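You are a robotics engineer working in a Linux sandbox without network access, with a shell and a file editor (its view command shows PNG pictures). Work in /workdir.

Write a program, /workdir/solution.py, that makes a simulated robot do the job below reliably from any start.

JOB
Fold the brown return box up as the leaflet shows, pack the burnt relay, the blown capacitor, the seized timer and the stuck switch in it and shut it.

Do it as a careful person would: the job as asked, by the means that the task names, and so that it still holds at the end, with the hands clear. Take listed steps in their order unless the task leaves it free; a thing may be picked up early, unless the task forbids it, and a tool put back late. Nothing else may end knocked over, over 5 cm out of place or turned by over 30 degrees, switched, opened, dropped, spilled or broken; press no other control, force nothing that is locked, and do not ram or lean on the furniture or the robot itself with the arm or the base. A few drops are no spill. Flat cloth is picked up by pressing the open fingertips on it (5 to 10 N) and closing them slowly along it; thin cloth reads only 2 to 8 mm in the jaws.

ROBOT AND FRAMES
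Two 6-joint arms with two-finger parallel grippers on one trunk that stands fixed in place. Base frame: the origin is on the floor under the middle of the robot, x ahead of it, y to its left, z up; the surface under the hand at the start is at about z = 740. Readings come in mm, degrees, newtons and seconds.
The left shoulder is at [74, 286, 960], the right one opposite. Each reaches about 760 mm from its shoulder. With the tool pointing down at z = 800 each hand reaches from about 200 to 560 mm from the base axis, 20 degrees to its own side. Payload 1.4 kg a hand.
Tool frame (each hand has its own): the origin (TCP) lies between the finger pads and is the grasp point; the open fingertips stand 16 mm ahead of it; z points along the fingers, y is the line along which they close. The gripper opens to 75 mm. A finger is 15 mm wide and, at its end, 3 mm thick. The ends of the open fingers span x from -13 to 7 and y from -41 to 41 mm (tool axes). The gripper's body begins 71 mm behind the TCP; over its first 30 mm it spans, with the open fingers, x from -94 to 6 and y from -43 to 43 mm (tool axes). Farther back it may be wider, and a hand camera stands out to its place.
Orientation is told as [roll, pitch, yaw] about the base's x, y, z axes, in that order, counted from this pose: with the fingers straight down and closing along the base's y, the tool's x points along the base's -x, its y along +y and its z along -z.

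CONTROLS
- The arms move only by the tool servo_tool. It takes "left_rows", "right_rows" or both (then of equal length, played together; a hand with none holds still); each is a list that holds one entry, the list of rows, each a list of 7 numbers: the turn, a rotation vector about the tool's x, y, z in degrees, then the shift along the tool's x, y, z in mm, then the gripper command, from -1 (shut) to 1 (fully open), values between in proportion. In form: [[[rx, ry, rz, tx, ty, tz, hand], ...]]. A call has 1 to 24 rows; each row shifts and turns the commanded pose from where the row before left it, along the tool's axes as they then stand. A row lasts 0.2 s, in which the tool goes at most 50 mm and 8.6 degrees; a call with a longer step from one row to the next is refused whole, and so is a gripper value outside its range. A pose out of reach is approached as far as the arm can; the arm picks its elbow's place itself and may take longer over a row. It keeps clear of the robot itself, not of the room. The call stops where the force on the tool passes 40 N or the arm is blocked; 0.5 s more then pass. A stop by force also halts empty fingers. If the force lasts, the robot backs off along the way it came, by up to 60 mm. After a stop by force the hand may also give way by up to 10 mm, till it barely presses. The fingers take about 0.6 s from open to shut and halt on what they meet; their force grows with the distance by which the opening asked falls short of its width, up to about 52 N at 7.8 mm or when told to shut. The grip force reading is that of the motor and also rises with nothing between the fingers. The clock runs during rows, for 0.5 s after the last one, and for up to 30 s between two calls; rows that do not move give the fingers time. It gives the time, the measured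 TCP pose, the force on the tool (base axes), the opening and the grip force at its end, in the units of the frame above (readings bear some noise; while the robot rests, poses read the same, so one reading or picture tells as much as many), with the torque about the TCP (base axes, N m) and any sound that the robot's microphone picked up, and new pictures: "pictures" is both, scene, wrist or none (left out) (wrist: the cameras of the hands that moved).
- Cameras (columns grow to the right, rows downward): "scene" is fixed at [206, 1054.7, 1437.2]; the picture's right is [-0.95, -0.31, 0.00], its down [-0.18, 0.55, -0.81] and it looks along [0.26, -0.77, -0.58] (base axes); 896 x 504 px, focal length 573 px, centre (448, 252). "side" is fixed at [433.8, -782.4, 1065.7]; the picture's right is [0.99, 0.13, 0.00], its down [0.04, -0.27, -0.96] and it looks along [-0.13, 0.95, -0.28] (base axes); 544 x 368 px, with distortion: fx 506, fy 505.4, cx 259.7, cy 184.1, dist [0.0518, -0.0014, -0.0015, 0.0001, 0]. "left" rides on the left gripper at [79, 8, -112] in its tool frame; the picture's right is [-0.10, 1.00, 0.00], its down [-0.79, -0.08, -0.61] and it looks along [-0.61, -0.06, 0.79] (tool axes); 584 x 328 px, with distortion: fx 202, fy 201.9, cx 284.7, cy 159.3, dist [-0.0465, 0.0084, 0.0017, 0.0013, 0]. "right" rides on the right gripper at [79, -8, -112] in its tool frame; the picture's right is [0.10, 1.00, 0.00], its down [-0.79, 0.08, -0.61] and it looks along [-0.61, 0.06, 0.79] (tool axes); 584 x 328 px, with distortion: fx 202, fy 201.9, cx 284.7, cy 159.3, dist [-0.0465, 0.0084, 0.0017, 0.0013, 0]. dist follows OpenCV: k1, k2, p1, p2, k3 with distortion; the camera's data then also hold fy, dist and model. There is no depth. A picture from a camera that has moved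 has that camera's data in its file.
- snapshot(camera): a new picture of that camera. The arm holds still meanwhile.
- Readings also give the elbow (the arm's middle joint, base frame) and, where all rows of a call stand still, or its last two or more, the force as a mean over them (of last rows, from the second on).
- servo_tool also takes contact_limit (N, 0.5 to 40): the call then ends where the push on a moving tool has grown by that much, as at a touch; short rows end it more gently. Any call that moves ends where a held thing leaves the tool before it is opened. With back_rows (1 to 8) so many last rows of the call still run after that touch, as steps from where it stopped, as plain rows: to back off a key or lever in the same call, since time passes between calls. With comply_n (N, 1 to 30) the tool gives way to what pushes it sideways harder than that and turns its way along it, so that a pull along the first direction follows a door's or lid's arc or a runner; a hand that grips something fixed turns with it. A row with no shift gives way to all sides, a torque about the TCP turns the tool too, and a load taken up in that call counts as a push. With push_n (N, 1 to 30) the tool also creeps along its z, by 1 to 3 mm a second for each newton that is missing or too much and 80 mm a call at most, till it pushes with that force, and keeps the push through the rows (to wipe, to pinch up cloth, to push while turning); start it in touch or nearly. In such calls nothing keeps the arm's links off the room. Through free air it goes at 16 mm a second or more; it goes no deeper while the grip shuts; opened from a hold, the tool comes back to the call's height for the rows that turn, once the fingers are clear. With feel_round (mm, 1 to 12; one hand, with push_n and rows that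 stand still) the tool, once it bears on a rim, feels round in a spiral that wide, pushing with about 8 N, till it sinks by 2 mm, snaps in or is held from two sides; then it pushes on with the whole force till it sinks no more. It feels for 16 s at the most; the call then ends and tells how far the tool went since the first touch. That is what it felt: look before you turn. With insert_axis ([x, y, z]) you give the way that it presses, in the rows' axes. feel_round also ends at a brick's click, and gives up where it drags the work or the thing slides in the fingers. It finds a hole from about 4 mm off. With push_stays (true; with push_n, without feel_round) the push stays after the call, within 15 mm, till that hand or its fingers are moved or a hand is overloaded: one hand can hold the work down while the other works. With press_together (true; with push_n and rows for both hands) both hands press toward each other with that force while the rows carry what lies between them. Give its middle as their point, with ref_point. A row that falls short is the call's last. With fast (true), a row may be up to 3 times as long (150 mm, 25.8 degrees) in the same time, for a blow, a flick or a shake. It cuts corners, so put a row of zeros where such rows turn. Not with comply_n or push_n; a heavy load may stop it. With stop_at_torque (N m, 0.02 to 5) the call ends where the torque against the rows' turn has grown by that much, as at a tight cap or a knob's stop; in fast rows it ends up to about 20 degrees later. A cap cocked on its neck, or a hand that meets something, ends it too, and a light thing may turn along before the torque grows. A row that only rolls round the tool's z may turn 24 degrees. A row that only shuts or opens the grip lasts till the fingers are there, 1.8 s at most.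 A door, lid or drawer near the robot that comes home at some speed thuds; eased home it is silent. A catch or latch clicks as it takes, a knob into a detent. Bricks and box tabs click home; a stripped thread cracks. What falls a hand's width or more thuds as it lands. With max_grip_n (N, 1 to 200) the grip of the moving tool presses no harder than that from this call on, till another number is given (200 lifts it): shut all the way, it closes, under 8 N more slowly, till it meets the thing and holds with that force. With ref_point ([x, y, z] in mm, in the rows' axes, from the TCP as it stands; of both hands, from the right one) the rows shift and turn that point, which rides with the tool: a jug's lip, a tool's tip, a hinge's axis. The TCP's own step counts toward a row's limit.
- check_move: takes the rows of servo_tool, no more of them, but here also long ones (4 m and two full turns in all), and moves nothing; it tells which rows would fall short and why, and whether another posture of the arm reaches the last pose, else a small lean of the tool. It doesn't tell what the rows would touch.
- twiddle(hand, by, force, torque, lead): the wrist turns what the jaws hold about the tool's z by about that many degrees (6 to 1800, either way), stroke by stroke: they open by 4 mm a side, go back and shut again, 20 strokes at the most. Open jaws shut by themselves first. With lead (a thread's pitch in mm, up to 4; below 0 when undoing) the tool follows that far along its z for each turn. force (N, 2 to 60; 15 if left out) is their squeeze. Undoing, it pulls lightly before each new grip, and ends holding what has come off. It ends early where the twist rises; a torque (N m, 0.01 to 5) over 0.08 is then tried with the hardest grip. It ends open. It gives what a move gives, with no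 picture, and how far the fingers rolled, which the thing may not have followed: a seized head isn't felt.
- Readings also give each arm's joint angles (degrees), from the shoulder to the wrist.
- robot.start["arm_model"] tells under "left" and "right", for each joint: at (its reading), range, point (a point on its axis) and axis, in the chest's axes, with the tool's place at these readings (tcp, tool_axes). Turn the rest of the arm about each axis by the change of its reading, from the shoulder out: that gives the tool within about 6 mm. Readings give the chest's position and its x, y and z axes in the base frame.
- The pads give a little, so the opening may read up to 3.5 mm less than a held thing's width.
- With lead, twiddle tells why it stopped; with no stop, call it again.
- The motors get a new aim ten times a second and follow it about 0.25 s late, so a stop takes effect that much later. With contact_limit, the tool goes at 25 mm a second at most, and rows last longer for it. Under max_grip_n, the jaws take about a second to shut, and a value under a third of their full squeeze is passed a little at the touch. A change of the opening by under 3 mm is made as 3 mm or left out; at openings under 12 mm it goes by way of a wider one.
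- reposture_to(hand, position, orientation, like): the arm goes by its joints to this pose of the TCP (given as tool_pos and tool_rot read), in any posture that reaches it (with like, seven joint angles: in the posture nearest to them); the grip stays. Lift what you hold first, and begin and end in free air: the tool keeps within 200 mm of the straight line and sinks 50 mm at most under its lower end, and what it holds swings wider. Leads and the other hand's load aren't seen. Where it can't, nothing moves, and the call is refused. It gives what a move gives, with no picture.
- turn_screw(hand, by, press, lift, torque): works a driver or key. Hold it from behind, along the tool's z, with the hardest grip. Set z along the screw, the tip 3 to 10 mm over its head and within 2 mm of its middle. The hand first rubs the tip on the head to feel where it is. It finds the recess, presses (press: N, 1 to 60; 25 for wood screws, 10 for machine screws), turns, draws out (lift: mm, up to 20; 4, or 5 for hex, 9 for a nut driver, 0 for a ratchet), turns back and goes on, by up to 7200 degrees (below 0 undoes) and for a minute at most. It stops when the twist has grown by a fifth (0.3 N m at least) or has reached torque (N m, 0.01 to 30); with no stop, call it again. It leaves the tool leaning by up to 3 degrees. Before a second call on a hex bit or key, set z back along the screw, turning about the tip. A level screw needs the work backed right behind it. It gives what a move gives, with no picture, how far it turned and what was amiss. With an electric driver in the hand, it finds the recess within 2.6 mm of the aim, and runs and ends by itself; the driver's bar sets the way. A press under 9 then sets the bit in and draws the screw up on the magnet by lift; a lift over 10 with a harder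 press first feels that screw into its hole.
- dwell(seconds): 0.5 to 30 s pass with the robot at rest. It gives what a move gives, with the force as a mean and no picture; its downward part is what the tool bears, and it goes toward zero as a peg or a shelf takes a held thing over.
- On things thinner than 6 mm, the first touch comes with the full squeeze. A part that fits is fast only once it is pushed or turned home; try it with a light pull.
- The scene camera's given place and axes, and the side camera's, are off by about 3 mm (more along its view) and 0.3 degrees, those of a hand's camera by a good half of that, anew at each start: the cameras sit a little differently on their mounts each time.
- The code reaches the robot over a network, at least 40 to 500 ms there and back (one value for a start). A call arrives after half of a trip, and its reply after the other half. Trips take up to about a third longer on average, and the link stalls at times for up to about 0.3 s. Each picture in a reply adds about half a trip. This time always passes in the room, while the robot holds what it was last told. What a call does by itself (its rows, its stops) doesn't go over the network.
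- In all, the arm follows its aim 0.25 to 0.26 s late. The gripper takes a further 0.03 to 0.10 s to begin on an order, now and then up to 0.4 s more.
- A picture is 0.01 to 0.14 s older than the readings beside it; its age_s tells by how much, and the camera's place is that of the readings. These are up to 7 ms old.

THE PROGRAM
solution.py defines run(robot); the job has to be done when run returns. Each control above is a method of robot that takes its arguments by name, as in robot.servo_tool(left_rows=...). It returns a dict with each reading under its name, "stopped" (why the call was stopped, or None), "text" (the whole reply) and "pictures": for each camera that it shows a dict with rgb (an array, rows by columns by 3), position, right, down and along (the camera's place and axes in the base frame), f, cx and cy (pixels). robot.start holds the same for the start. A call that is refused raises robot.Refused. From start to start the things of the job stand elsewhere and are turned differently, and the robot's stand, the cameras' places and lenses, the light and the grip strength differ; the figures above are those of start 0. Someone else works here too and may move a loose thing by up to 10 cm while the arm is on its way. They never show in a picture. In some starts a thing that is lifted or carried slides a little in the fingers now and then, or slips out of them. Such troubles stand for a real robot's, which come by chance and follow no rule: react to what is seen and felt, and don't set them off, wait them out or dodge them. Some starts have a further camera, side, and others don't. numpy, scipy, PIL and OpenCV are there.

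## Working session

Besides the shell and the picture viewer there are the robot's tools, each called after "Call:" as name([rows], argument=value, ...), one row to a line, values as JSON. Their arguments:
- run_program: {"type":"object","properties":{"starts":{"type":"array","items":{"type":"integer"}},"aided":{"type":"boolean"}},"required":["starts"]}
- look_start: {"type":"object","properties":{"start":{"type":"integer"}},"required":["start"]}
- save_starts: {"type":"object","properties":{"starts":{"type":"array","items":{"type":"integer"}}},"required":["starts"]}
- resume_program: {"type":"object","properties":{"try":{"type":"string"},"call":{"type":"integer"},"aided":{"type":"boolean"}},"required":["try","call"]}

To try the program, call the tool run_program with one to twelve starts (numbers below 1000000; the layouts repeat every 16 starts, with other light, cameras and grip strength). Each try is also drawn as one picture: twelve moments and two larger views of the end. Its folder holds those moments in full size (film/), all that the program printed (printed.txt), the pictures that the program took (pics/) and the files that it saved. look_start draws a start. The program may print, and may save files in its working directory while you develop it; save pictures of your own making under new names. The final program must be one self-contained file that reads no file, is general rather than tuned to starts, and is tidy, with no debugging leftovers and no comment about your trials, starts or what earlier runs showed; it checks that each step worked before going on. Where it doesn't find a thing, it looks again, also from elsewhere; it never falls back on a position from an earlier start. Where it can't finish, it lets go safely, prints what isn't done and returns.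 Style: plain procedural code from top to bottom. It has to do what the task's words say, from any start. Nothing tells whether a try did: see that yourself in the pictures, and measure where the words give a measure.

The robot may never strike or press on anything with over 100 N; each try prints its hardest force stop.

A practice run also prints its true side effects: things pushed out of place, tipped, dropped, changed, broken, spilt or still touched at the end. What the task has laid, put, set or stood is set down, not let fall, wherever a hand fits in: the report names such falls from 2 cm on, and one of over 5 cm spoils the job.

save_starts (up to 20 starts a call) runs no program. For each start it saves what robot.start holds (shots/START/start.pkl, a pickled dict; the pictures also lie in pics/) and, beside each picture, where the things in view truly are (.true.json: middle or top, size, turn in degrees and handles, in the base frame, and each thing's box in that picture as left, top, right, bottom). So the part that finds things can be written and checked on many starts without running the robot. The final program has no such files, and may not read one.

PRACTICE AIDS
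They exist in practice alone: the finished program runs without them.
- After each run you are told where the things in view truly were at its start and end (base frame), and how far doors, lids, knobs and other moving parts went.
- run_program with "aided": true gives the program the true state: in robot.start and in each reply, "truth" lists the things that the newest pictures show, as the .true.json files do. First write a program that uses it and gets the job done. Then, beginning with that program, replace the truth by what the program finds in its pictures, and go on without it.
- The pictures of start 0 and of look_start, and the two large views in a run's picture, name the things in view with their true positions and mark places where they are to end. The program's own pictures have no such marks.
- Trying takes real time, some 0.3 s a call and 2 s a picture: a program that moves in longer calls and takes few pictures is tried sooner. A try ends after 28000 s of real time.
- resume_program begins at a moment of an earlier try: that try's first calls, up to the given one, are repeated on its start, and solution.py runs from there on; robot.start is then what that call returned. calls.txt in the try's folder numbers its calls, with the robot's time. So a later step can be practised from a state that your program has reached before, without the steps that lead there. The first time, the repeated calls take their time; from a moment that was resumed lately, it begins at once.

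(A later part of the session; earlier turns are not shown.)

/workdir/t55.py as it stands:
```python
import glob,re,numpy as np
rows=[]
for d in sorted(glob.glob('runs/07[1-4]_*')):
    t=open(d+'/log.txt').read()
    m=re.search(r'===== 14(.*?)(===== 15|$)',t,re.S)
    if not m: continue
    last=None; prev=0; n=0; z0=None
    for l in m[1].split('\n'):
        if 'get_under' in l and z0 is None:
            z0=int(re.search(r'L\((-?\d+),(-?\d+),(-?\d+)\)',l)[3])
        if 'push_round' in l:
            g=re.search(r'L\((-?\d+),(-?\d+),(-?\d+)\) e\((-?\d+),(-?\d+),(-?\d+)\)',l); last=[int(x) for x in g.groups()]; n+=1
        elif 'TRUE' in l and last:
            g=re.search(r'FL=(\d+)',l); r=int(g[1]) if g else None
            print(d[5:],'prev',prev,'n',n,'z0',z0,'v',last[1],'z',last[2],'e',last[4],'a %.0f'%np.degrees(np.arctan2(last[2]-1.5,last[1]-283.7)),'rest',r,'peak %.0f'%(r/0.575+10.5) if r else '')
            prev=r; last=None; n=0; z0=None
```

```bash
cd /workdir && cat p/d_parts.py
```

```text
# ---------------------------------------------------------------- moving the parts

GRASP = np.array([-4.0, 0.0, 6.0])      # the point of the tool that goes to a part's middle
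THINNEST = 12       # the least that the jaws read with a part in them
PARKING = [np.array([x, y, TABLE]) for x in (621, 546) for y in (-335, -262)]
HANDOVER = [np.array([x, y, TABLE]) for x in (450, 380, 310, 510) for y in (-100, -170, -30)]
FLAT_STATION = (400, -10, 0)        # x, y and heading for the sides and ears
MAIN_STATION = (388, -170, 90)      # for the front wall, the flap, packing and shutting
WING_STATIONS = {'right': (310, -30, 0), 'left': (318, -66, 18)}


def off_blank(place, pose):
    """How far a place is from the flat blank when that lies at x, y and heading."""
    x, y, a = np.moveaxis(np.asarray(pose, float), -1, 0)
    u = np.abs((place[0] - x) * sin(a) - (place[1] - y) * cos(a))
    v = (place[0] - x) * cos(a) + (place[1] - y) * sin(a)
    return np.min([np.hypot(np.maximum(u - half, 0), np.maximum(np.maximum(low - v, v - high), 0))
                   for half, low, high in ((141, -137, 134), (129, 134, 268), (88, -186, 324))], 0)


def box_pose():
    return np.array([*S.origin[:2], S.heading])


def room_at(place):
    return off_blank(place, box_pose()) > 40


def survey():
    """Rough places of the parts, seen from the next pair of lookouts."""
    S.surveys += 1
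    go_both(*(lookout(hand, (S.surveys - 1) % 3) for hand in HANDS), clear=200)
    views = [upright_view(take_view(hand)) for hand in HANDS] + [take_view('scene')]
    rest('left')
    return spot_parts(views, -365 if S.surveys < 3 else -480)


def make_room(hand):
    if hand == 'left' or tip('left')[1] < 300:
        rest(OTHER[hand])


def inspect(place):
    """The parts round a place as a hand's camera shows them from close by, the nearest first."""
    hand = 'right' if apart(place, [shoulder('right')]) < max(665, apart(place, [shoulder('left')])) else 'left'
    out = (place - shoulder(hand)) * [1, 1, 0]
    spot = shoulder(hand) + unit(out) * np.clip(np.linalg.norm(out), 190, 560) + 95 * UP
    for shift, lean in product((0, 30, 60), (5, -10, 20, -25, 35)):
        R = upright(heading(out), lean, out)
        if reaches(hand, spot + [shift, 0, 0], R):
            break
    make_room(hand)
    go(hand, spot + [shift, 0, 0], R, 75)
    return parts_near(take_view(hand), place)


def choose_grip(part, goals, others):
    """A hand, tool axes and opening to take a part with, and the first goal that it can be set down at."""
    picks = []
    for hand, quarter, pitch in product(HANDS, (0, 180, 90, 270), range(-25, 46, 5)):
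        yaw, gap = part.yaw + quarter, min(part.size[quarter % 180 == 0] + 28, 75)
        R = upright(yaw, pitch, way(yaw))
        corners = np.vstack([BULK - GRASP, [(0, side * (gap / 2 + 6), 10) for side in (-1, 1)]]) @ R.T
        room = min(apart(part.place + corner, others) for corner in corners if corner[2] < 22)
        if all(reaches(hand, part.place + z * UP, R, GRASP) for z in (12, 62)):
            misses = sum(np.trace(Q.T @ R) > 2.6 for Q in S.missed)
            cost = abs(pitch - 15) + 25 * (quarter % 180 > 0) + 6 * max(38 - room, 0) + 15 * misses
            picks.append((cost, hand, R, gap, pitch))
    for place, yaw, steepest in goals:
        for _, hand, R, gap, pitch in sorted(picks, key=lambda pick: pick[0]):
            Q = upright(yaw, pitch, way(yaw))
            if pitch <= steepest and all(reaches(hand, place + z * UP, Q, GRASP) for z in (12, 62)):
                return hand, R, gap, place, Q
    return None


def draw_into_reach(part, others):
    """Presses the fingertips on a part that lies where it cannot be gripped, and draws it over the table."""
    hand = min(HANDS, key=lambda hand: apart(part.place, [shoulder(hand)]))
    out, top = part.place - shoulder(hand), PART_TOP * UP
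    axes = [upright(heading(out) + roll * SIGN[hand], lean, out)
            for lean in (0, -15, 15, -30, 30, -40, 40, 45, 50, 55, 60) for roll in (0, 90)]
    axes += [upright(0, lean, (-1, 0, 0)) for lean in (20, 30, 40)]
    axes = [R for R in axes if all(reaches(hand, part.place + z * UP, R) for z in (15, 55))]
    pulls = [r * way(a) for r in (50, 80, 110) for a in range(0, 360, 15)]
    pulls = [pull for pull in pulls if axes and reaches(hand, part.place + pull + top, axes[0]) and all(
        room_at(part.place + k * pull) and apart(part.place + k * pull, others) > 55 for k in (0.5, 1))]
    if not pulls:
        raise Trouble('the %s is out of reach' % part.name)
    R, pull = axes[0], min(pulls, key=lambda pull: apart(part.place + pull, HANDOVER))
    rest(OTHER[hand])
    go(hand, part.place + top + 35 * UP, R, 75, clear=70)
    seen = parts_near(take_view(hand), part.place, 70)
    if seen and apart(part.place, [seen[0].place]) < 28:
        start = seen[0].place + top + lag(hand) * [1, 1, 0]
        move(hand, [to(None, gap=0), to(start + 12 * UP, rows=4), pressing(hand, start, R, -4 * UP)], step=10)
        move(hand, [pressing(hand, start + k * pull, R, 2 * unit(pull) - 4 * UP) for k in (0, 0.5, 1)], step=12)
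        part.place = tip(hand) * [1, 1, 0] + TABLE * UP
        move(hand, [to(tip(hand), R), to(tip(hand) + 60 * UP)])


def take_part(part, goals, others):
    """Picks a part up. Gives the hand and where to put it, or None if it is no longer or not yet held."""
    relays = [(place, heading(place - shoulder(hand)), 45) for hand in HANDS[::-1] for place in HANDOVER
              if apart(place, others + [part.place]) > 75 and room_at(place)]
    choice = choose_grip(part, goals + relays, others)
    if not choice:
        return draw_into_reach(part, others)
    hand, R, gap, goal, Q = choice
    make_room(hand)
    go(hand, part.place + 55 * UP, R, 75, GRASP, 70)
    seen = parts_near(take_view(hand), part.place, 70)
    twist = wrap(seen[0].yaw - part.yaw, 180 if part.name in PARTS else 90) if seen else 90
    if abs(twist) > 20 or apart(part.place, [seen[0].place]) > 28:
        return None
    R = turn(UP, twist) @ R
    part.place = seen[0].place
    ahead = lag(hand, GRASP) * [1, 1, 0]
    move(hand, [to(part.place + ahead + 50 * UP, R, gap), to(part.place + ahead + 26 * UP),
                to(part.place + ahead + 6 * UP, rows=4)], GRASP, step=15)
    S.level = tip(hand, GRASP)[2] - TABLE
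    settle(hand, part.place + S.level * UP, GRASP)
    widest = gap - 20 if len(S.missed) < 2 and gap < 75 else 75
    if THINNEST < grip(hand, 20) < widest and S.level < 27:
        S.carrying, S.missed = (hand, part.place, R), []
        if carry(hand, part.place + (S.level + 40) * UP, R, 0):
            return hand, goal, Q
    S.missed.append(R)
    release(hand, 75, 45 * UP)
    return None


def carry(hand, place, R, clear):
    """Takes the held part to a place. If it slips out, notes where it is to be looked for and tells so."""
    for _ in range(3):
        arrived = move(hand, route(hand, place, R, None, GRASP, clear), GRASP, step=25)
        if (opening(hand) if arrived else grip(hand, 20)) < THINNEST:
            S.carrying = None
            S.spots.append(tip(hand, GRASP) * [1, 1, 0] + TABLE * UP)
            return False
        if np.linalg.norm(tip(hand, GRASP) - place) < 25:
            return True
    raise Trouble('the %s hand was stopped on its way' % hand)


def put_down(hand, place, R, clear):
    """Sets the held part down and lets it go. Tells whether it was held till then."""
    if not carry(hand, place + (S.level + 25) * UP, R, S.level + clear):
        return False
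    move(hand, [to(place + lag(hand, GRASP) * [1, 1, 0] + (S.level - 12) * UP)], GRASP, step=7)
    S.carrying = None
    release(hand, np.clip(opening(hand) + 16, 35, 75), 60 * UP)
    return True


def park_parts():
    """Moves the parts out of the way, as far as there is room for them."""
    for _ in range(30):
        if len(S.parked) == len(PARTS):
            return
        S.spots = [spot for spot in S.spots if apart(spot, S.parked) > 45]
        if not S.spots:
            S.spots = survey()
            continue
        S.spots.sort(key=lambda spot: (apart(spot, PARKING) > 70, off_blank(spot, FLAT_STATION), spot[0]))
        seen = [part for part in inspect(S.spots.pop(0)) if apart(part.place, S.parked) > 45]
        if not seen:
            continue
        part = seen[0]
        S.spots = [other.place for other in seen[1:]] + [
            spot for spot in S.spots if apart(spot, [other.place for other in seen]) > 45]
        others = S.spots + S.parked
        free = [place for place in PARKING if apart(place, others) > 58 and room_at(place)]
        if not free:
            S.spots.append(part.place)
            return
        taken = take_part(part, [(free[0], 0, 45)], others)
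        if not taken:
            S.spots.append(part.place)
        elif put_down(*taken, 44):
            (S.parked if taken[1] is free[0] else S.spots).append(taken[1])
    raise Trouble('only %d of the parts were found' % len(S.parked))


# ---------------------------------------------------------------- pushing the flat blank into place

MIDDLE, SPREAD = 65, 185        # v of the blank's centre of friction, and the radius at which that friction acts
OUTLINE = np.array([(side * u, v) for side in (-1, 1) for u, v in (
    (88, -186), (135, -132), (141, 0), (137, 128), (129, 190), (129, 260), (70, 324))], float)


def list_pushes():
    """Pushes on the blank's edge, which turn it, and drags on its face, which don't.

    For each: the point that it acts on, the way in from the edge, the motion (u, v, turn) and its length."""
    edges = [((side * u, v), (-side * du, dv)) for side in (-1, 1) for u, vs, du, dv in (
        (140, (-105, -55, 0, 40, 65, 100), 1, 0), (128, (200, 240), 1, 0), (112, [-137], 0, 1),
        (65, [-184], 0, 1), (0, [-184], 0, 1), (108, [268], 0.35, -0.94), (45, [324], 0, -1)) for v in vs]
    pushes = []
    for (point, inward), slant, length in product(edges, (-22, 0, 22), (20, 45, 80, 130)):
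        lever, (du, dv, _) = np.subtract(point, (0, MIDDLE)), way(heading(inward) + slant)
        spin = (lever[0] * dv - lever[1] * du) / SPREAD ** 2
        scale = length / np.hypot(du - spin * lever[1], dv + spin * lever[0])
        pushes.append((*point, *inward, du * scale, dv * scale, np.degrees(spin * scale), length))
    home = np.array([S.U, S.V])[:, :2] @ (FLAT_STATION - box_pose())[:2]
    shifts = [home] + [length * way(a)[:2] for length in (40, 85, 140) for a in range(0, 360, 24)]
    for point, shift in product(((0, 0), (0, 205), (-50, 0), (50, 0), (0, -55)), shifts):
        pushes.append((*point, 0, 0, *shift, 0, np.linalg.norm(shift)))
    return np.array(pushes)


def placed(poses, points):
    """x and y of points (u, v) of the box when it lies at poses (x, y, heading)."""
    a, u, v = poses[..., 2], points[..., 0], points[..., 1]
    return poses[..., :2] + np.stack([u * sin(a) + v * cos(a), v * sin(a) - u * cos(a)], -1)


def pushed(poses, pushes, share=1.0):
    """The poses of the blank after a share of each push."""
    du, dv, spin = np.moveaxis(share * pushes[..., 4:7], -1, 0)
    middle = placed(poses, np.array([0, MIDDLE]))
    a = poses[..., 2] + spin / 2
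    middle = middle + np.sinc(spin / 360)[..., None] * np.stack([du * sin(a) + dv * cos(a),
                                                                  dv * sin(a) - du * cos(a)], -1)
    turned = np.concatenate([middle, (a + spin / 2)[..., None]], -1)
    return np.concatenate([placed(turned, np.array([0, -MIDDLE])), turned[..., 2:]], -1)


def stroke(pushes):
    """How much farther than the blank the fingertip goes: in a drag it slips."""
    return np.where(pushes[..., 2:4].any(-1, keepdims=True), 1, 1.35)


def misplaced(poses, station):
    """How far poses are from a station; up to 1 will do."""
    off = poses - np.array(station)
    return np.sqrt((off[..., 0] / 20) ** 2 + (off[..., 1] / 25) ** 2 + (wrap(off[..., 2]) / 8) ** 2)


def pushing_hand(start, end):
    """For the ways of a fingertip: whether the left hand is the one to go them, and whether it can."""
    far = [np.maximum(*(np.linalg.norm(p - shoulder(hand)[:2], axis=-1) for p in (start, end))) for hand in HANDS]
    near = [np.minimum(*(np.linalg.norm(p - shoulder(hand)[:2], axis=-1) for p in (start, end))) for hand in HANDS]
    away = [np.maximum((unit(end - start) * unit(end - shoulder(hand)[:2])).sum(-1), 0) for hand in HANDS]
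    cost = [np.where((n > 190) & (f < 570 - 110 * a ** 2), np.abs(f - 350), 999) for n, f, a in zip(near, far, away)]
    return cost[0] < cost[1], np.minimum(*cost) < 999


def plan_push(futile):
    """The first of a few pushes that take the blank to its station, clear of the leaflet, the parts and the edge."""
    pushes, poses, firsts, costs = list_pushes(), box_pose()[None], np.array([-1]), np.zeros(1)
    corners = placed(poses[0], OUTLINE)
    best = (np.inf, None)
    for _ in range(6):
        i, k = np.indices((len(poses), len(pushes))).reshape(2, -1)
        ends = pushed(poses[i], pushes[k])
        start = placed(poses[i], pushes[k, :2] - 30 * pushes[k, 2:4])
        end = placed(pushed(poses[i], pushes[k], stroke(pushes[k])), pushes[k, :2])
        good = pushing_hand(start, end)[1] & on_free_ground(start + 35) & on_free_ground(end + 35)
        good &= np.minimum(start[:, 0], end[:, 0]) > max(S.near_edge, 255)
        for point in futile:
            good &= (firsts[i] >= 0) | (pushes[k, :2] != point).any(1)
        for place in S.parked + S.spots:
            good &= np.minimum(*(np.linalg.norm(p - place[:2], axis=1) for p in (start, end))) > 55
        i, k, ends = i[good], k[good], ends[good]
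        cost = costs[i] + 1 + pushes[k, 7] / 250
        order = np.argsort(cost + 0.4 * misplaced(ends, FLAT_STATION))[:6000]
        i, k, ends, cost = i[order], k[order], ends[order], cost[order]
        good = np.ones(len(i), bool)
        for between in (pushed(poses[i], pushes[k], 0.5), ends):
            points = placed(between[:, None], OUTLINE)
            good &= on_free_ground(points).all(1) & (points[..., 0].max(1) < max(790, corners[:, 0].max()))
            good &= points[..., 0].min(1) > min(150, corners[:, 0].min() - 10)
            for place in S.parked + S.spots:
                good &= off_blank(place, between) > min(42, off_blank(place, box_pose()) - 3)
        _, kept = np.unique(np.round(ends[good] / [20, 20, 8]), axis=0, return_index=True)
        kept = np.flatnonzero(good)[np.sort(kept)[:120]]
        if not len(kept):
            break
        poses, firsts, costs = ends[kept], np.where(firsts[i[kept]] < 0, k[kept], firsts[i[kept]]), cost[kept]
        totals = costs + 2 * np.maximum(misplaced(poses, FLAT_STATION) - 0.5, 0)
        best = min(best, (totals.min(), firsts[totals.argmin()]))
        if best[0] < costs.min() + 1:
            break
    if best[1] is None:
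        raise Trouble('the blank cannot be pushed into place')
    return pushes[best[1]]


def push_points(push):
    """The way of the fingertip through a push or a drag."""
    points = [placed(box_pose(), push[:2] - 30 * push[2:4])]
    points += [placed(pushed(box_pose(), push, share * stroke(push)), push[:2] + 4 * push[2:4])
               for share in (0.05, 0.25, 0.5, 0.75, 1)]
    return [np.array([*point, TABLE]) for point in points]


def sliding_axes(hand, point, onward):
    """Tool axes for a fingertip that slides over the table. It must not lean into its way, or it would jam."""
    out = unit(point - shoulder(hand))
    side = np.cross(UP, out)
    lean = np.interp(np.linalg.norm(point - shoulder(hand)), [400, 570], [0, 30]) * out
    for most in (18, 9, 0):
        tilt = lean - np.clip((lean @ onward + 4) * (side @ onward) / ((side @ onward) ** 2 + 0.05), -most, most) * side + 0.01 * out
        R = upright(heading(out), np.linalg.norm(tilt), tilt)
        if reaches(hand, point, R):
            break
    return swing_to_reach(hand, R[:, 1], [(point, R), (point + 60 * UP, R)]) @ R


def push_blank():
    """Takes the flat blank to its station, with a fingertip that slides on the table or presses on the card."""
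    futile = []
    for _ in range(24):
        if misplaced(box_pose(), FLAT_STATION) < 1.15:
            return
        push = plan_push(futile)
        points = push_points(push)
        onward = unit(points[-1] - points[0])
        hand = 'left' if pushing_hand(points[0][:2], points[-1][:2])[0] else 'right'
        axes = [sliding_axes(hand, point, onward) for point in points]
        rest(OTHER[hand])
        go(hand, points[0] + 70 * UP, axes[0], 0, clear=70)
        look(hand)
        before, points, ahead = box_pose(), push_points(push), lag(hand) * [1, 1, 0]
        move(hand, [to(points[0] + ahead + 18 * UP), to(points[0] + ahead - 9 * UP, rows=4)])
        depth = (tip(hand)[2] - TABLE) * UP
        path = [pressing(hand, point + depth, R, 2.5 * onward - 3 * UP) for point, R in zip(points, axes)]
        move(hand, path, step=14)
        short = np.clip((points[-1] - tip(hand)) @ onward, 0, 35)
        if short > 10:
            move(hand, [to(path[-1][0] + short * onward + 2 * UP)], step=14)
        move(hand, [to(tip(hand) - 4 * onward + 15 * UP, axes[-1]), to(tip(hand) - 10 * onward + 90 * UP)])
        S.fit[[0, 1, FOLDS]] = pushed(before, push)
        if not locate(take_view('scene'), 25, 130):
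            find_again()
        go_by(hand)
        moved = np.linalg.norm(placed(box_pose(), push[:2]) - placed(before, push[:2]))
        futile = futile + [push[:2]] if moved < 0.3 * push[7] else []
    raise Trouble('the blank would not go into place')


def first_look():
    """Finds the blank, and roughly the parts, in the first pictures."""
    if not locate(S.first_views[0], 180, 230):
        find_again()
    corners = placed(box_pose(), OUTLINE)
    S.bounds = np.vstack([corners + 12, (474, 9999), (9999, 215)])
    far_left = table_grid(475, 800, 285, 560, 12)
    S.board = far_left[~on_free_ground(far_left)]       # where the foot of the leaflet's board may be
    S.near_edge = corners[:, 0].min() + 15
    S.spots = spot_parts(S.first_views[:1] + [upright_view(view) for view in S.first_views[1:]], -365)


def clear_table():
    """Parks the parts and pushes the blank to where both hands reach it."""
    rest('left')
    park_parts()
    if not locate(take_view('scene')):
        find_again()
    push_blank()
    park_parts()
    if len(S.parked) < len(PARTS):
        raise Trouble('there is no room to put the parts aside')
```

```bash
cd /workdir && cat p/b_see.py; cat p/z_debug.py; cat x_fault.py x_cap.py build.py ed.py
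```

```text
# ---------------------------------------------------------------- the blank

def block(u0, u1, v0, v1):
    return [(u0, v0), (u1, v0), (u1, v1), (u0, v1)]


def list_panels():
    """Name, parent, a point of the crease, the way out from it and the outline, all as it lies flat."""
    panels = [('floor', None, (0, 0), (0, 1), block(-91.5, 91.5, -81.5, 81.5)),
              ('front wall', 'floor', (0, -81.7), (0, -1), block(-92.5, 92.5, -130.8, -81.7)),
              ('wall top', 'front wall', (0, -130.8), (0, -1), block(-88, 88, -137.4, -130.8)),
              ('inner wall', 'wall top', (0, -137.4), (0, -1), block(-86.5, 86.5, -183.5, -137.4)),
              ('back wall', 'floor', (0, 81.5), (0, 1), block(-90, 90, 81.5, 130.4)),
              ('lid', 'back wall', (0, 130.4), (0, 1), block(-86.7, 86.7, 130.4, 283.7)),
              ('flap', 'lid', (0, 283.7), (0, 1), [(-82, 283.7), (82, 283.7), (70, 324), (-70, 324)])]
    for side, s in SIGN.items():
        for name, parent, (u, v), (du, dv), outline in (
                ('side', 'floor', (91.5, 0), (1, 0), block(91.5, 140.5, -78.3, 78.3)),
                ('front ear', side + ' side', (0, -78.3), (0, -1), [(95.5, -137), (129, -137), (138.5, -119),
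                                                                    (138.5, -78.3), (95.5, -78.3)]),
                ('back ear', side + ' side', (0, 78.3), (0, 1), [(94.5, 78.3), (139, 78.3), (139, 115),
                                                                 (128, 134), (94.5, 134)]),
                ('wing', 'lid', (86.7, 0), (1, 0), [(86.7, 136), (104, 145), (118, 161), (128.5, 182),
                                                    (128.5, 260), (86.7, 276)])):
            panels.append((side + ' ' + name, parent, (s * u, v), (s * du, dv),
                           [(s * a, b) for a, b in outline[::s]]))
    return panels


def list_edges():
    """Points along all outlines with their panel and direction, and each outline as half planes."""
    owner, points, along, fences = [], [], [], np.zeros((len(PANELS), 8, 3))
    for k, panel in enumerate(PANELS):
        corners = np.c_[panel[4], np.zeros(len(panel[4]))]
        for j, (a, b) in enumerate(zip(corners, np.roll(corners, -1, 0))):
            n = max(1, round(np.linalg.norm(b - a) / 7))
            out = np.cross(unit(b - a), UP)
            fences[k, j] = out[0], out[1], -out @ a
            owner += [k] * n
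            points += [a + (b - a) * (i + 0.5) / n for i in range(n)]
            along += [unit(b - a)] * n
    return np.array(owner), np.array(points), np.array(along), fences


def line_of(name):
    """A panel and all that it hangs on."""
    return [] if name is None else [name] + line_of(PANELS[NAMES.index(name)][1])


PANELS = list_panels()
NAMES = [panel[0] for panel in PANELS]
OWNER, EDGE, EDGE_WAY, FENCES = list_edges()
HANGS_ON = np.array([[other in line_of(name) for other in NAMES] for name in NAMES])
CREASE = np.array([(*panel[2], 0) for panel in PANELS], float)
AXIS = np.cross([(*panel[3], 0) for panel in PANELS], UP)
FOLDS = 6       # a fit's figures: x, y, z of the box, the camera's turn, the box's heading, the folds


def panel_frames(fit, pivot):
    """Turn and shift that take each panel from the flat blank to where a camera sees it."""
    turns = Rotation.from_rotvec(AXIS * np.radians(fit[FOLDS:])[:, None]).as_matrix()
    error = Rotation.from_rotvec(np.radians(fit[3:6])).as_matrix()
    R, t = [error @ turn(UP, fit[FOLDS] - 90)], [pivot + error @ (fit[:3] + 1.5 * UP - pivot)]
    for k in range(1, len(PANELS)):
        j = NAMES.index(PANELS[k][1])
        R.append(R[j] @ turns[k])
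        t.append(t[j] + R[j] @ (CREASE[k] - turns[k] @ CREASE[k]))
    return np.array(R), np.array(t)


def first_hits(R, t, eye, rays):
    """The nearest panel on each ray (-1 for none) and how far off it is."""
    start = np.einsum('kji,kj->ki', R, eye - t)
    local = np.einsum('kji,nj->kni', R, rays)
    far = -start[:, None, 2] / (local[..., 2] + 1e-9)
    points = start[:, None] + far[..., None] * local
    points[..., 2] = 1
    far[((points @ FENCES.transpose(0, 2, 1)).max(2) > 0.4) | (far < 0)] = 1e6
    return np.where(far.min(0) < 1e6, far.argmin(0), -1), far.min(0)


# ---------------------------------------------------------------- pictures

def project(view, points):
    """Column and row of points; far outside the picture for those that the camera cannot see."""
    d = np.asarray(points, float) - view.position
    z = d @ view.along
    x, y = d @ view.right / np.maximum(z, 1), d @ view.down / np.maximum(z, 1)
    r2 = np.minimum(x * x + y * y, 6)
    k1, k2, p1, p2, k3 = view.dist
    g = 1 + r2 * (k1 + r2 * (k2 + r2 * k3))
    x, y = x * g + 2 * p1 * x * y + p2 * (r2 + 2 * x * x), y * g + p1 * (r2 + 2 * y * y) + 2 * p2 * x * y
    pixels = np.stack([view.f * x + view.cx - 0.5, view.fy * y + view.cy - 0.5], -1)
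    return np.where((z > 1)[..., None], np.clip(pixels, -9000, 9000), -9000).astype(np.float32)


def sample(view, image, points):
    """The image's values at a grid of points; 0 outside it."""
    return cv2.remap(image, project(view, points), None, cv2.INTER_LINEAR)


def robot_hulls(hand, margin):
    """Convex clouds of points that cover a hand and its arm."""
    p, R = read_pose(hand)
    _, _, at, _ = arm_pose(hand, joints(hand))
    half = opening(hand) / 2
    hulls = [[(x, s * (half + y), z) for x, z, thick in ((7, 17, 3), (-7, 17, 3), (9, -72, 26), (-82, -72, 26))
              for y in (0, thick)] for s in (-1, 1)]
    hulls.append([(x, y, z) for x in (-96, 4) for y in (-52, 52) for z in (-65, -101)])
    hulls = [p + np.array(hull, float) @ R.T for hull in hulls]
    balls = unit([(x, y, z) for x in (-1, 0, 1) for y in (-1, 0, 1) for z in (-1, 0, 1) if x or y or z])
    hulls = [(hull[:, None] + margin * balls).reshape(-1, 3) for hull in hulls]
    if margin > 3:
        neck, eye = p + R @ [-44, 0, -115], p + R @ [85, 0, -122]
        for a, b, radius in ((neck, at[4], 42), (neck, eye, 16), (eye, eye, 26), (at[3], at[3], 55),
                             (at[3], at[2], 45), (at[2], at[1], 50), (at[1], at[0], 60)):
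            hulls.append(np.vstack([a + (radius + margin) * balls, b + (radius + margin) * balls]))
    return hulls


def table_grid(x0, x1, y0, y1, step, height=0):
    x, y = np.meshgrid(np.arange(x0, x1, step), np.arange(y0, y1, step), indexing='ij')
    return np.stack([x, y, np.full(x.shape, TABLE + height)], -1)


def make_view(camera, picture):
    """A picture with its camera's data, and maps of what is free of the robot and what is card."""
    view = SimpleNamespace(camera=camera, **{'fy': picture['f'], 'dist': np.zeros(5), **picture})
    view.pivot = tip(camera) if camera in HANDS else np.array(view.position, float)
    view.free = np.ones(view.rgb.shape[:2], np.float32)
    for hand in HANDS:
        for hull in robot_hulls(hand, 2 if hand == camera else 8):
            hull = hull[(hull - view.position) @ view.along > 25]
            if len(hull) > 2:
                cv2.fillConvexPoly(view.free, cv2.convexHull(project(view, hull).astype(np.int32)), 0)
    rgb = cv2.GaussianBlur(view.rgb.astype(np.float32), (0, 0), 0.7)
    grid = table_grid(300, 720, -450, 300, 6)
    seen = sample(view, rgb, grid)[sample(view, view.free, grid) > 0.99]
    seen = seen if len(seen) > 200 else rgb.reshape(-1, 3)
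    warmth = (seen[:, 0] - seen[:, 2]) / (seen[:, 0] + seen[:, 2] + 12)
    grey = seen[warmth < max(0.1, np.percentile(warmth, 10))]
    S.whites[camera].append(np.median(grey[grey.sum(1) >= np.median(grey.sum(1))], 0))
    view.colour = rgb / np.median(S.whites[camera], 0)
    red, blue = view.colour[..., 0], view.colour[..., 2]
    view.card = np.clip(((red - blue) / (red + blue + 0.08) - 0.03) / 0.12, 0, 1)
    view.light = np.log(view.colour.mean(2) + 0.08)
    return view


def take_view(camera):
    return make_view(camera, S.robot.snapshot(camera=camera)['pictures'][camera])


# ---------------------------------------------------------------- fitting the box to a picture

def visible_edges(view, fit):
    """The outline points that a view should show. Their normals are a pixel long and point off the card."""
    R, t = panel_frames(fit, view.pivot)
    points = np.einsum('nij,nj->ni', R[OWNER], EDGE) + t[OWNER]
    keep = np.flatnonzero(sample(view, view.free, points[None])[0] > 0.99)
    far = np.linalg.norm(points[keep] - view.position, axis=1)
    keep = keep[first_hits(R, t, view.position, unit(points[keep] - view.position))[1] > far - 6]
    points, owner = points[keep], OWNER[keep]
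    rays = unit(points - view.position)
    pixel = ((points - view.position) @ view.along / view.f)[:, None]
    along = np.einsum('nij,nj->ni', R[owner], EDGE_WAY[keep])
    normal = unit(np.cross(along, rays) + 1e-9)
    a, b = (first_hits(R, t, view.position, unit(points + s * normal * (2.5 * pixel + 2) - view.position))[0]
            for s in (-1, 1))
    faces = [R[k, :, 2] * np.sign((R[k, :, 2] * rays).sum(1))[:, None] for k in (a, b)]
    rim = (a < 0) != (b < 0)
    ridge = (a >= 0) & (b >= 0) & ((faces[0] * faces[1]).sum(1) < 0.75)
    normal[a < 0] *= -1
    points = points + normal * (1.5 * rim * np.abs((R[owner, :, 2] * normal).sum(1)))[:, None]
    use = rim | ridge
    return SimpleNamespace(points=points[use], normal=(normal * pixel)[use], along=(along * pixel)[use],
                           owner=owner[use], rim=rim[use], R=R, t=t)


def edge_strength(view, edges, reach):
    """How much each place along each normal, up to reach pixels either way, looks like its edge."""
    steps = np.arange(-reach - 2, reach + 3)[:, None]
    line = edges.points[:, None] + steps * edges.normal[:, None]
    maps = np.dstack([view.card, view.light, view.free])
    card, light, free = np.moveaxis(
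        sum(sample(view, maps, line + s * edges.along[:, None]) for s in (-1.5, 0, 1.5)) / 3, 2, 0)
    rim = (card[:, :-4] + card[:, 1:-3] - card[:, 3:-1] - card[:, 4:]) / 2
    ridge = np.tanh(3.5 * np.abs(light[:, 1:-3] - light[:, 3:-1])) * np.minimum(card[:, :-4], card[:, 4:])
    strength = np.where(edges.rim[:, None], np.maximum(rim, 0), 0.8 * ridge)
    return strength * (np.minimum(free[:, :-4], free[:, 4:]) > 0.99)


def edge_slopes(view, fit, edges):
    """By how many pixels each edge point moves along its normal for each of the fit's figures."""
    normal = edges.normal / (edges.normal ** 2).sum(1)[:, None]
    axes = np.einsum('kij,kj->ki', edges.R, np.vstack([UP, AXIS[1:]]))
    pivots = np.einsum('kij,kj->ki', edges.R, CREASE) + edges.t
    folds = (np.cross(edges.points[:, None] - pivots, normal[:, None]) * axes).sum(2) * HANGS_ON[edges.owner]
    return np.hstack([normal, np.radians(np.cross(edges.points - view.pivot, normal)), np.radians(folds)])


def refine(view, start, guess, doubt, narrowing=(1, 0.7, 0.45, 0.3, 0.2, 0.1, 0.05, 0.02)):
    """Moves a fit from start till the model's edges lie on the picture's, held back by guess and doubt."""
    fit = start
    for k in narrowing:
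        edges = visible_edges(view, fit)
        if len(edges.rim) < 8:
            break
        J = edge_slopes(view, fit, edges)
        width = np.clip(1.3 * k * np.linalg.norm(J * doubt, axis=1), 1.5, 16)
        reach = int(2 * width.max()) + 1
        steps = np.arange(-reach, reach + 1)
        strength = edge_strength(view, edges, reach)
        liked = strength * np.exp(-0.5 * (steps / width[:, None]) ** 2)
        near = strength ** 3 * (np.abs(steps - steps[liked.argmax(1)][:, None]) <= 2)
        offset = near @ steps / (near.sum(1) + 1e-9)
        trust = np.clip(2 * near.max(1) ** (1 / 3) - 0.4, 0, 1) * (liked.max(1) > 0.05)
        trust *= np.where(edges.rim, 1, 0.5) / (2 + width ** 2 / 4)
        change = np.zeros(len(fit))
        for scale in (1.5, 0.8, 0.5):
            weight = trust / (1 + ((offset - J @ change) / (scale * width + 0.4)) ** 2) ** 2
            A = J.T @ (weight[:, None] * J) + np.diag(doubt ** -2.0)
            change = np.linalg.solve(A, J.T @ (weight * offset) + (guess - fit) / doubt ** 2)
        fit = fit + change
    return fit


def support(view, fit):
    """How well a picture bears a fit out: in all, as a length of rim, and as a share of the rim that can show.

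    Beyond the bare table the ground may be as brown as the card."""
    edges = visible_edges(view, fit)
    if edges.rim.sum() < 8:
        return 0, 0, 0
    good = np.clip(edge_strength(view, edges, 1).max(1) / 0.5, 0, 1)
    rays = edges.points - view.position
    gaps = np.linalg.norm(np.cross(rays[:, None], unit(rays)), axis=2)
    weight = 1 / np.maximum(1 - gaps / 7, 0).sum(1)
    x, y, _ = (view.position + rays * (TABLE - view.position[2]) / np.minimum(rays[:, 2:], -1)).T
    off_table = (x < 305) | (x > 760) | (y < -380) | (x > 470) & (y > 280)
    merged = off_table & (sample(view, view.card, (edges.points + 3 * edges.normal)[None])[0] > 0.5)
    rim = weight * edges.rim * np.where(merged, good + 0.01, 1)
    return weight @ np.where(edges.rim, good - 0.4, 0.6 * (good - 0.15)), rim @ good, rim @ good / rim.sum()


# ================================================================ DEVELOPMENT ONLY
import sys, time, pickle, base64, zlib, traceback
np.set_printoptions(precision=1, suppress=True, linewidth=250)
D = SimpleNamespace(t0=time.time(), file=open('log.txt', 'a'), T={}, looks=0, step='', n=0)
SHORT = {'right front ear': 'RFe', 'left front ear': 'LFe', 'right back ear': 'RBe', 'left back ear': 'LBe', 'right side': 'RS',
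         'left side': 'LS', 'front wall': 'FW', 'wall top': 'WT', 'inner wall': 'IW', 'back wall': 'BW', 'lid': 'LID',
         'left lid wing': 'LW', 'right lid wing': 'RW', 'lid flap': 'FL', 'left wing': 'LW', 'right wing': 'RW', 'flap': 'FL'}
def log(*a):
    print(*a, file=D.file, flush=True)
def truth_line(r):
    T = {t['name'].replace('brown return box ', ''): t for t in r.get('truth') or []}
    D.T.update(T)
    s = ' '.join('%s=%.0f' % (SHORT[k], t['now']) for k, t in T.items() if k in SHORT and abs(t['now']) > 1.5)
    b = T.get('brown return box')
    return s + (' box(%.0f,%.0f,%.0f,%.0f t%s)' % (*b['centre'], b['yaw'] + 90, b['tilt']) if b else '')
def iv(v):
    return '(' + ','.join('%.0f' % x for x in v) + ')'
class Pictures(dict):
    def __missing__(s, k):
        return None
_make_view = make_view
def make_view(camera, picture):
    return picture and _make_view(camera, picture)
class Proxy:
    def __init__(s, robot):
        s.r, s.start, s.Refused = robot, robot.start, robot.Refused
    def __getattr__(s, name):
        def call(**a):
            names = [f.name for f in traceback.extract_stack()[:-1]]
            names = [n for n in names[names.index('run_debug') + 1:] if n not in ('play', 'move', 'carry_out', 'look_debug', 'run_plain', '<listcomp>')]
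            if name == 'servo_tool' and any(n in names[-1:] for n in PICS):
                a['pictures'] = 'wrist'
            r = getattr(s.r, name)(**a)
            D.n += 1
            old, S.reply = S.reply, r
            if name == 'servo_tool':
                kept = dict(S.command)
                for h in HANDS:
                    for row in a.get(h + '_rows', [[]])[0]:
                        p, R = S.command[h]
                        S.command[h] = p + R @ row[3:6], R @ Rotation.from_rotvec(np.radians(row[:3])).as_matrix()
                M = np.array([S.U, S.V, UP])
                hands = [h for h in HANDS if h + '_rows' in a]
                hands += [OTHER[hands[0]]] * (names[-2:] == ['fold_on_lid', 'pin'])
                extra = [l[:230] for l in r['text'].split('\n') if not l.startswith(('left_', 'right_', 'time_s', 'chest', 'left joints', 'right joints', 'stops so far', 'picture'))]
                log(D.n, '%.0f/%.0f' % (time.time() - D.t0, r['time_s']), '>'.join(names[-2:]), 'r%d' % len(a[hands[0] + '_rows'][0]),
                    *['%s%s e%s F%s o%.0f' % (h[0].upper(), iv(in_box(tip(h))), iv(-M @ lag(h)), iv(M @ force(h)), opening(h)) for h in hands],
                    truth_line(r) if 'pictures' in a else '', *(['\n      !!', extra] if extra else []))
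                S.command = kept
            elif name == 'snapshot':
                log(D.n, '   ', '>'.join(names[-3:-1]), a['camera'], 'TRUE', truth_line(r))
                D.shot = r
                pickle.dump((a['camera'], {**old, **r}, state()), open('shot%03d.pkl' % D.n, 'wb'))
            S.reply = old
            return r
        return call
def state():
    return pickle.loads(pickle.dumps({k: v for k, v in vars(S).items() if k not in ('robot', 'reply', 'room_at', 'first_views')}))
def fit_line():
    return ' '.join('%s=%.0f' % (SHORT[n], fold(n)) for n in NAMES[1:] if abs(fold(n)) > 1.5) + ' box(%.0f,%.0f,%.0f,%.0f) err%s off%s' % (*S.origin, S.heading, iv(S.fit[3:6]), iv(S.offset[S.camera]))
_look, _locate, _carry_out, _parts_near, _spot_parts, _plan_push = look, locate, carry_out, parts_near, spot_parts, plan_push
def look_debug(camera, shift=8, spin=1.5, unsure=()):
    t = time.process_time()
    try:
        view = _look(camera, shift, spin, unsure)
        _, n, good = support(view, S.fit)
        log('        FIT', fit_line(), 'good %.2f of %d' % (good, n), [shift, spin, list(unsure)] if unsure else '', 'cpu %.1f' % (time.process_time() - t))
        return view
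    except Trouble:
        log('        FIT failed', fit_line(), [shift, spin, list(unsure)])
        raise
look = look_debug
def locate(view, *a):
    found = _locate(view, *a)
    log('        LOCATE', view.camera, found, fit_line())
    return found
def true_parts():
    return ' '.join('%s%s' % (k.split()[1][:3], iv([*t['centre'], t['yaw'], t['tilt']])) for k, t in D.T.items() if k in PARTS)
def parts_near(*a):
    parts = _parts_near(*a)
    log('        PARTS', *['%s%s' % (p.name.split()[1][:3], iv([*p.place[:2], p.yaw])) for p in parts], '| TRUE', true_parts())
    return parts
_lid_is_shut = lid_is_shut
def lid_is_shut():
    done = _lid_is_shut()
    cam, r, _ = pickle.load(open('shot%03d.pkl' % D.n, 'rb'))
    log('        FIT SHUT', done, fit_line(), 'good %.2f of %d' % support(make_view(cam, r['pictures'][cam]), S.fit)[:0:-1])
    return done
_flap_is_folded = flap_is_folded
def flap_is_folded():
    done = _flap_is_folded()
    log('        FIT FLAP', done)
    return done
def spot_parts(*a):
    spots = _spot_parts(*a)
    log('        SPOTS', *[iv(p[:2]) for p in spots], '| TRUE', true_parts())
    return spots
def plan_push(*a):
    t = time.process_time()
    push = _plan_push(*a)
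    log('        PUSH', push, '->', pushed(box_pose(), push), 'cpu %.1f' % (time.process_time() - t))
    return push
def carry_out(what, *a):
    k = [s[0] for s in ALL_STEPS].index(what)
    n = D.n
    log('=====', k, what, 'after call', n)
    pickle.dump(state(), open('state%02d.pkl' % k, 'wb'))
    t = S.reply['time_s']
    done = _carry_out(what, *a)
    D.step += '%d:%s/%.0fs%s ' % (k, n, S.reply['time_s'] - t, '' if done else ' FAILED')
    return done
_print = print
def print(*a, **k):
    _print(*(a if 'file' in k else [str(x)[:110] if str(x).startswith('Not done') else x for x in a]), **k)
    if 'file' not in k:
        log('#####', *a)
ALL_STEPS = list(STEPS)
run_plain, _begin = run, begin
def begin(robot):
    _begin(robot)
    truth_line(robot.start)
    D.n = D.spec[2]
    if D.spec[3]:
        vars(S).update(pickle.loads(zlib.decompress(base64.b64decode(D.spec[3]))))
        S.board = vars(S).get('board', np.array([[475, 285, 740.0]]))
        S.changed, S.former, S.margin = [], S.fit.copy(), 10
def run_debug(robot):
    D.spec = min(SPECS, key=lambda spec: abs(spec[0] - robot.start['time_s']))
    STEPS[:] = ALL_STEPS[D.spec[1]:LAST + 1]
    if D.spec[3]:
        robot.start['pictures'] = Pictures()
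    try:
        run_plain(Proxy(robot))
    except Exception:
        print(traceback.format_exc()[-900:])
    print(D.step, 'real %.0f' % (time.time() - D.t0))
run = run_debug

_play_cap = play
def play(*a, **k):
    if S.reply['time_s'] > 1700:
        raise RuntimeError('capped')
    return _play_cap(*a, **k)
_begin2 = begin
def begin(robot):
    _begin2(robot)
    D.kind = ['none', 'flap', 'flap', 'shut', 'flap', 'pack'][int(abs(sum(robot.start['left_tool_pos']) + sum(robot.start['right_tool_pos'])) * 10) % 6]
    print('fault', D.kind)
def once(kind):
    hit = D.kind == kind
    if hit:
        D.kind = 'none'
        log('        INJECT', kind)
    return hit
_fif, _lis, _pib = flap_is_folded, lid_is_shut, parts_in_box
def flap_is_folded():
    return _fif() and not once('flap')
def lid_is_shut():
    return _lis() and not once('shut')
def parts_in_box():
    if once('pack'):
        raise Trouble('injected')
    return _pib()

_play_cap = play
def play(*a, **k):
    if S.reply['time_s'] > 1400:
        raise RuntimeError('capped')
    return _play_cap(*a, **k)
"""build.py final | [TRY:STEP[:CALL[:STATE]] ...] [last=N] [pics=a,b] [tries=N] [extra=f] [out=f]"""
import sys, base64, zlib, re, glob
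src=''.join(open(f'/workdir/p/{f}.py').read() for f in ('a_arm','b_see','c_look','d_parts','e_fold'))
args=[a for a in sys.argv[1:] if '=' not in a]; opts=dict(a.split('=') for a in sys.argv[1:] if '=' in a)
if args[:1]!=['final']:
    specs=[(0,0,0,'')]
    for a in args:
        d,first,*rest=a.split(':'); first=int(first); d=sorted(glob.glob(f'/workdir/runs/{d}*'))[0]
        k=int(rest[1]) if len(rest)>1 else first
        call=int(rest[0]) if rest and rest[0] else int(re.search(r'===== %d .* after call (\d+)'%k,open(d+'/log.txt').read())[1])
        t=float(re.search(r'^%d (\S+) s'%call,open(d+'/calls.txt').read(),re.M)[1])
        specs.append((t,first,call,base64.b64encode(zlib.compress(open(f'{d}/state{k:02d}.pkl','rb').read())).decode()))
        print('resume',d.split('/')[-1],'call',call,'t',t)
    src+=open('/workdir/p/z_debug.py').read()+f"LAST, PICS, SPECS = {opts.get('last',99)}, {opts['pics'].split(',') if 'pics' in opts else []}, {specs!r}\n"
    src+=f"ATTEMPTS = {opts.get('tries',2)}\n"
    if 'extra' in opts: src+=open(opts['extra']).read()
open(opts.get('out','/workdir/solution.py'),'w').write(src); compile(src,'solution.py','exec'); print(len(src.split('\n')),'lines')
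import re
def sub(f, a, b):
    f='/workdir/p/'+f+'.py'; s=open(f).read(); assert s.count(a)==1,(f,a[:40],s.count(a)); open(f,'w').write(s.replace(a,b))
def fn(f, name, new):
    f='/workdir/p/'+f+'.py'; s=open(f).read(); m=re.search(r'^def %s\(.*?(?=^\n^\n|\Z)'%name, s, re.S|re.M); assert m,name
    open(f,'w').write(s[:m.start()]+(new.strip('\n')+'\n'+s[m.end():] if new else s[m.end()+2:]))
```

```bash
cd /workdir && cp -r p p_bak_1700 && grep -n -B3 -A6 -i "left the\|slipp" runs/074_start226/log.txt | cut -c1-260 | head -50; grep -h -o -i "stopped[^']*" runs/07*/log.txt | sed 's/[0-9.]\+/N/g' | cut -c1-120 | sort | uniq -c | sort -rn | head; python3 t55.py 2>&1 | tail -60 | cut -c1-200
```

```text
14-7 64/24 take_part>grip r1 R(284,-81,1) e(2,-5,7) F(-0,-2,10) o40 
15-8 67/25 take_part>carry r2 R(284,-79,38) e(2,-3,-4) F(1,-2,-1) o40 
16-9 74/27 put_down>carry r24 R(277,49,50) e(-149,-198,3) F(-1,1,-0) o24  
17:      !! ['stopped in row 8 (right hand): the held thing left the tool; the commanded pose is now the measured one']
18-10 75/28 carry>grip r1 R(277,49,50) e(-0,-0,-0) F(1,-1,-1) o12 
19-11 85/33 put_down>carry r21 R(485,284,32) e(-3,2,5) F(0,4,-1) o0 
20-12 88/34 inspect>go r2 R(485,278,89) e(1,-2,-4) F(0,1,-0) o74 
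21-13     park_parts>inspect right TRUE 
22-        PARTS rel(629,-470,184) | TRUE rel(273,-108,750,-148,0) cap(329,-195,750,-169,0) tim(500,-142,751,125,0) swi(399,-243,750,108,0)
23-14 97/38 take_part>go r6 R(622,298,47) e(1,0,3) F(-0,2,1) o74 
--
33-21 129/53 take_part>grip r1 R(301,150,2) e(1,1,8) F(-0,-0,1) o44 
34-22 133/54 take_part>carry r2 R(300,148,37) e(2,-1,-5) F(1,-6,-0) o44 
35-23 140/58 put_down>carry r24 R(373,202,48) e(-114,-80,20) F(0,-6,-0) o17  
36:      !! ['stopped in row 7 (right hand): the held thing left the tool; the commanded pose is now the measured one']
37-24 141/58 carry>grip r1 R(372,202,48) e(-1,-0,0) F(-1,2,-0) o0 
38-25 147/62 inspect>go r14 R(373,202,92) e(2,-0,-2) F(-0,1,1) o75 
39-26     park_parts>inspect right TRUE 
40-        PARTS tim(519,-183,105) | TRUE rel(273,-108,750,-148,0) cap(329,-195,750,-169,0) tim(500,-142,751,125,0) swi(399,-243,750,108,0)
41-27 156/66 take_part>go r15 R(341,175,49) e(1,2,6) F(0,0,0) o75 
42-28     park_parts>take_part right TRUE 
     62 stopped in row N (right hand): the held thing left the tool; the commanded pose is now the measured one
      8 stopped in row N (right hand): the force on the tool passed its limit at N N (the readings are from after the stop); the
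      5 stopped on its wayN
      4 stopped in row N (left hand): the force on the tool passed its limit at N N (the readings are from after the stop); the 
      3 stopped in row N (left hand): the held thing left the tool; the commanded pose is now the measured one
      1 stopped in row N (right hand): the arm was blocked (hand on something outside); the commanded pose is now the measured o
      1 stopped in row N (left hand): the arm was blocked; the commanded pose is now the measured one
073_start193 prev 0 n 3 z0 -3 v 281 z 23 e 17 a 97 rest 44 peak 87
073_start200 prev 0 n 4 z0 5 v 277 z 34 e 25 a 102 rest 50 peak 97
073_start202 prev 0 n 4 z0 3 v 277 z 31 e 25 a 103 rest 50 peak 97
073_start204 prev 0 n 4 z0 3 v 279 z 31 e 26 a 99 rest 52 peak 101
073_start205 prev 0 n 3 z0 1 v 274 z 30 e 17 a 109 rest 46 peak 90
073_start206 prev 0 n 4 z0 0 v 276 z 30 e 21 a 105 rest 45 peak 89
073_start208 prev 0 n 5 z0 2 v 273 z 30 e 27 a 111 rest 69 peak 130
073_start211 prev 0 n 3 z0 1 v 283 z 27 e 20 a 92 rest 42 peak 84
073_start212 prev 0 n 4 z0 1 v 277 z 27 e 26 a 105 rest 53 peak 103
073_start217 prev 0 n 4 z0 7 v 279 z 34 e 28 a 98 rest 56 peak 108
073_start219 prev 0 n 4 z0 0 v 277 z 28 e 24 a 104 rest 53 peak 103
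073_start223 prev 0 n 4 z0 0 v 278 z 33 e 24 a 100 rest 51 peak 99
074_start224 prev 0 n 4 z0 2 v 278 z 34 e 28 a 100 rest 61 peak 117
074_start225 prev 0 n 4 z0 -2 v 275 z 32 e 23 a 106 rest 43 peak 85
074_start225 prev 43 n 6 z0 -2 v 268 z 29 e 19 a 120 rest 47 peak 92
074_start227 prev 0 n 4 z0 1 v 274 z 29 e 23 a 109 rest 47 peak 92
074_start227 prev 47 n 5 z0 1 v 272 z 33 e 18 a 110 rest 49 peak 96
074_start228 prev 0 n 4 z0 0 v 275 z 30 e 23 a 107 rest 52 peak 101
074_start229 prev 0 n 4 z0 2 v 275 z 28 e 23 a 108 rest 51 peak 99
074_start230 prev 0 n 5 z0 3 v 278 z 33 e 31 a 100 rest 56 peak 108
074_start231 prev 0 n 3 z0 -2 v 278 z 28 e 19 a 102 rest 43 peak 85
074_start231 prev 43 n 4 z0 -3 v 268 z 30 e 16 a 119 rest 48 peak 94
074_start232 prev 0 n 4 z0 5 v 278 z 29 e 28 a 102 rest 51 peak 99
074_start234 prev 0 n 4 z0 2 v 274 z 30 e 21 a 109 rest 48 peak 94
074_start236 prev 0 n 4 z0 3 v 279 z 32 e 28 a 99 rest 51 peak 99
074_start236 prev 51 n 9 z0 5 v 276 z 27 e 36 a 107 rest 56 peak 108
074_start238 prev 0 n 4 z0 0 v 273 z 28 e 21 a 112 rest 46 peak 90
074_start238 prev 46 n 5 z0 0 v 270 z 31 e 16 a 115 rest 49 peak 96
```

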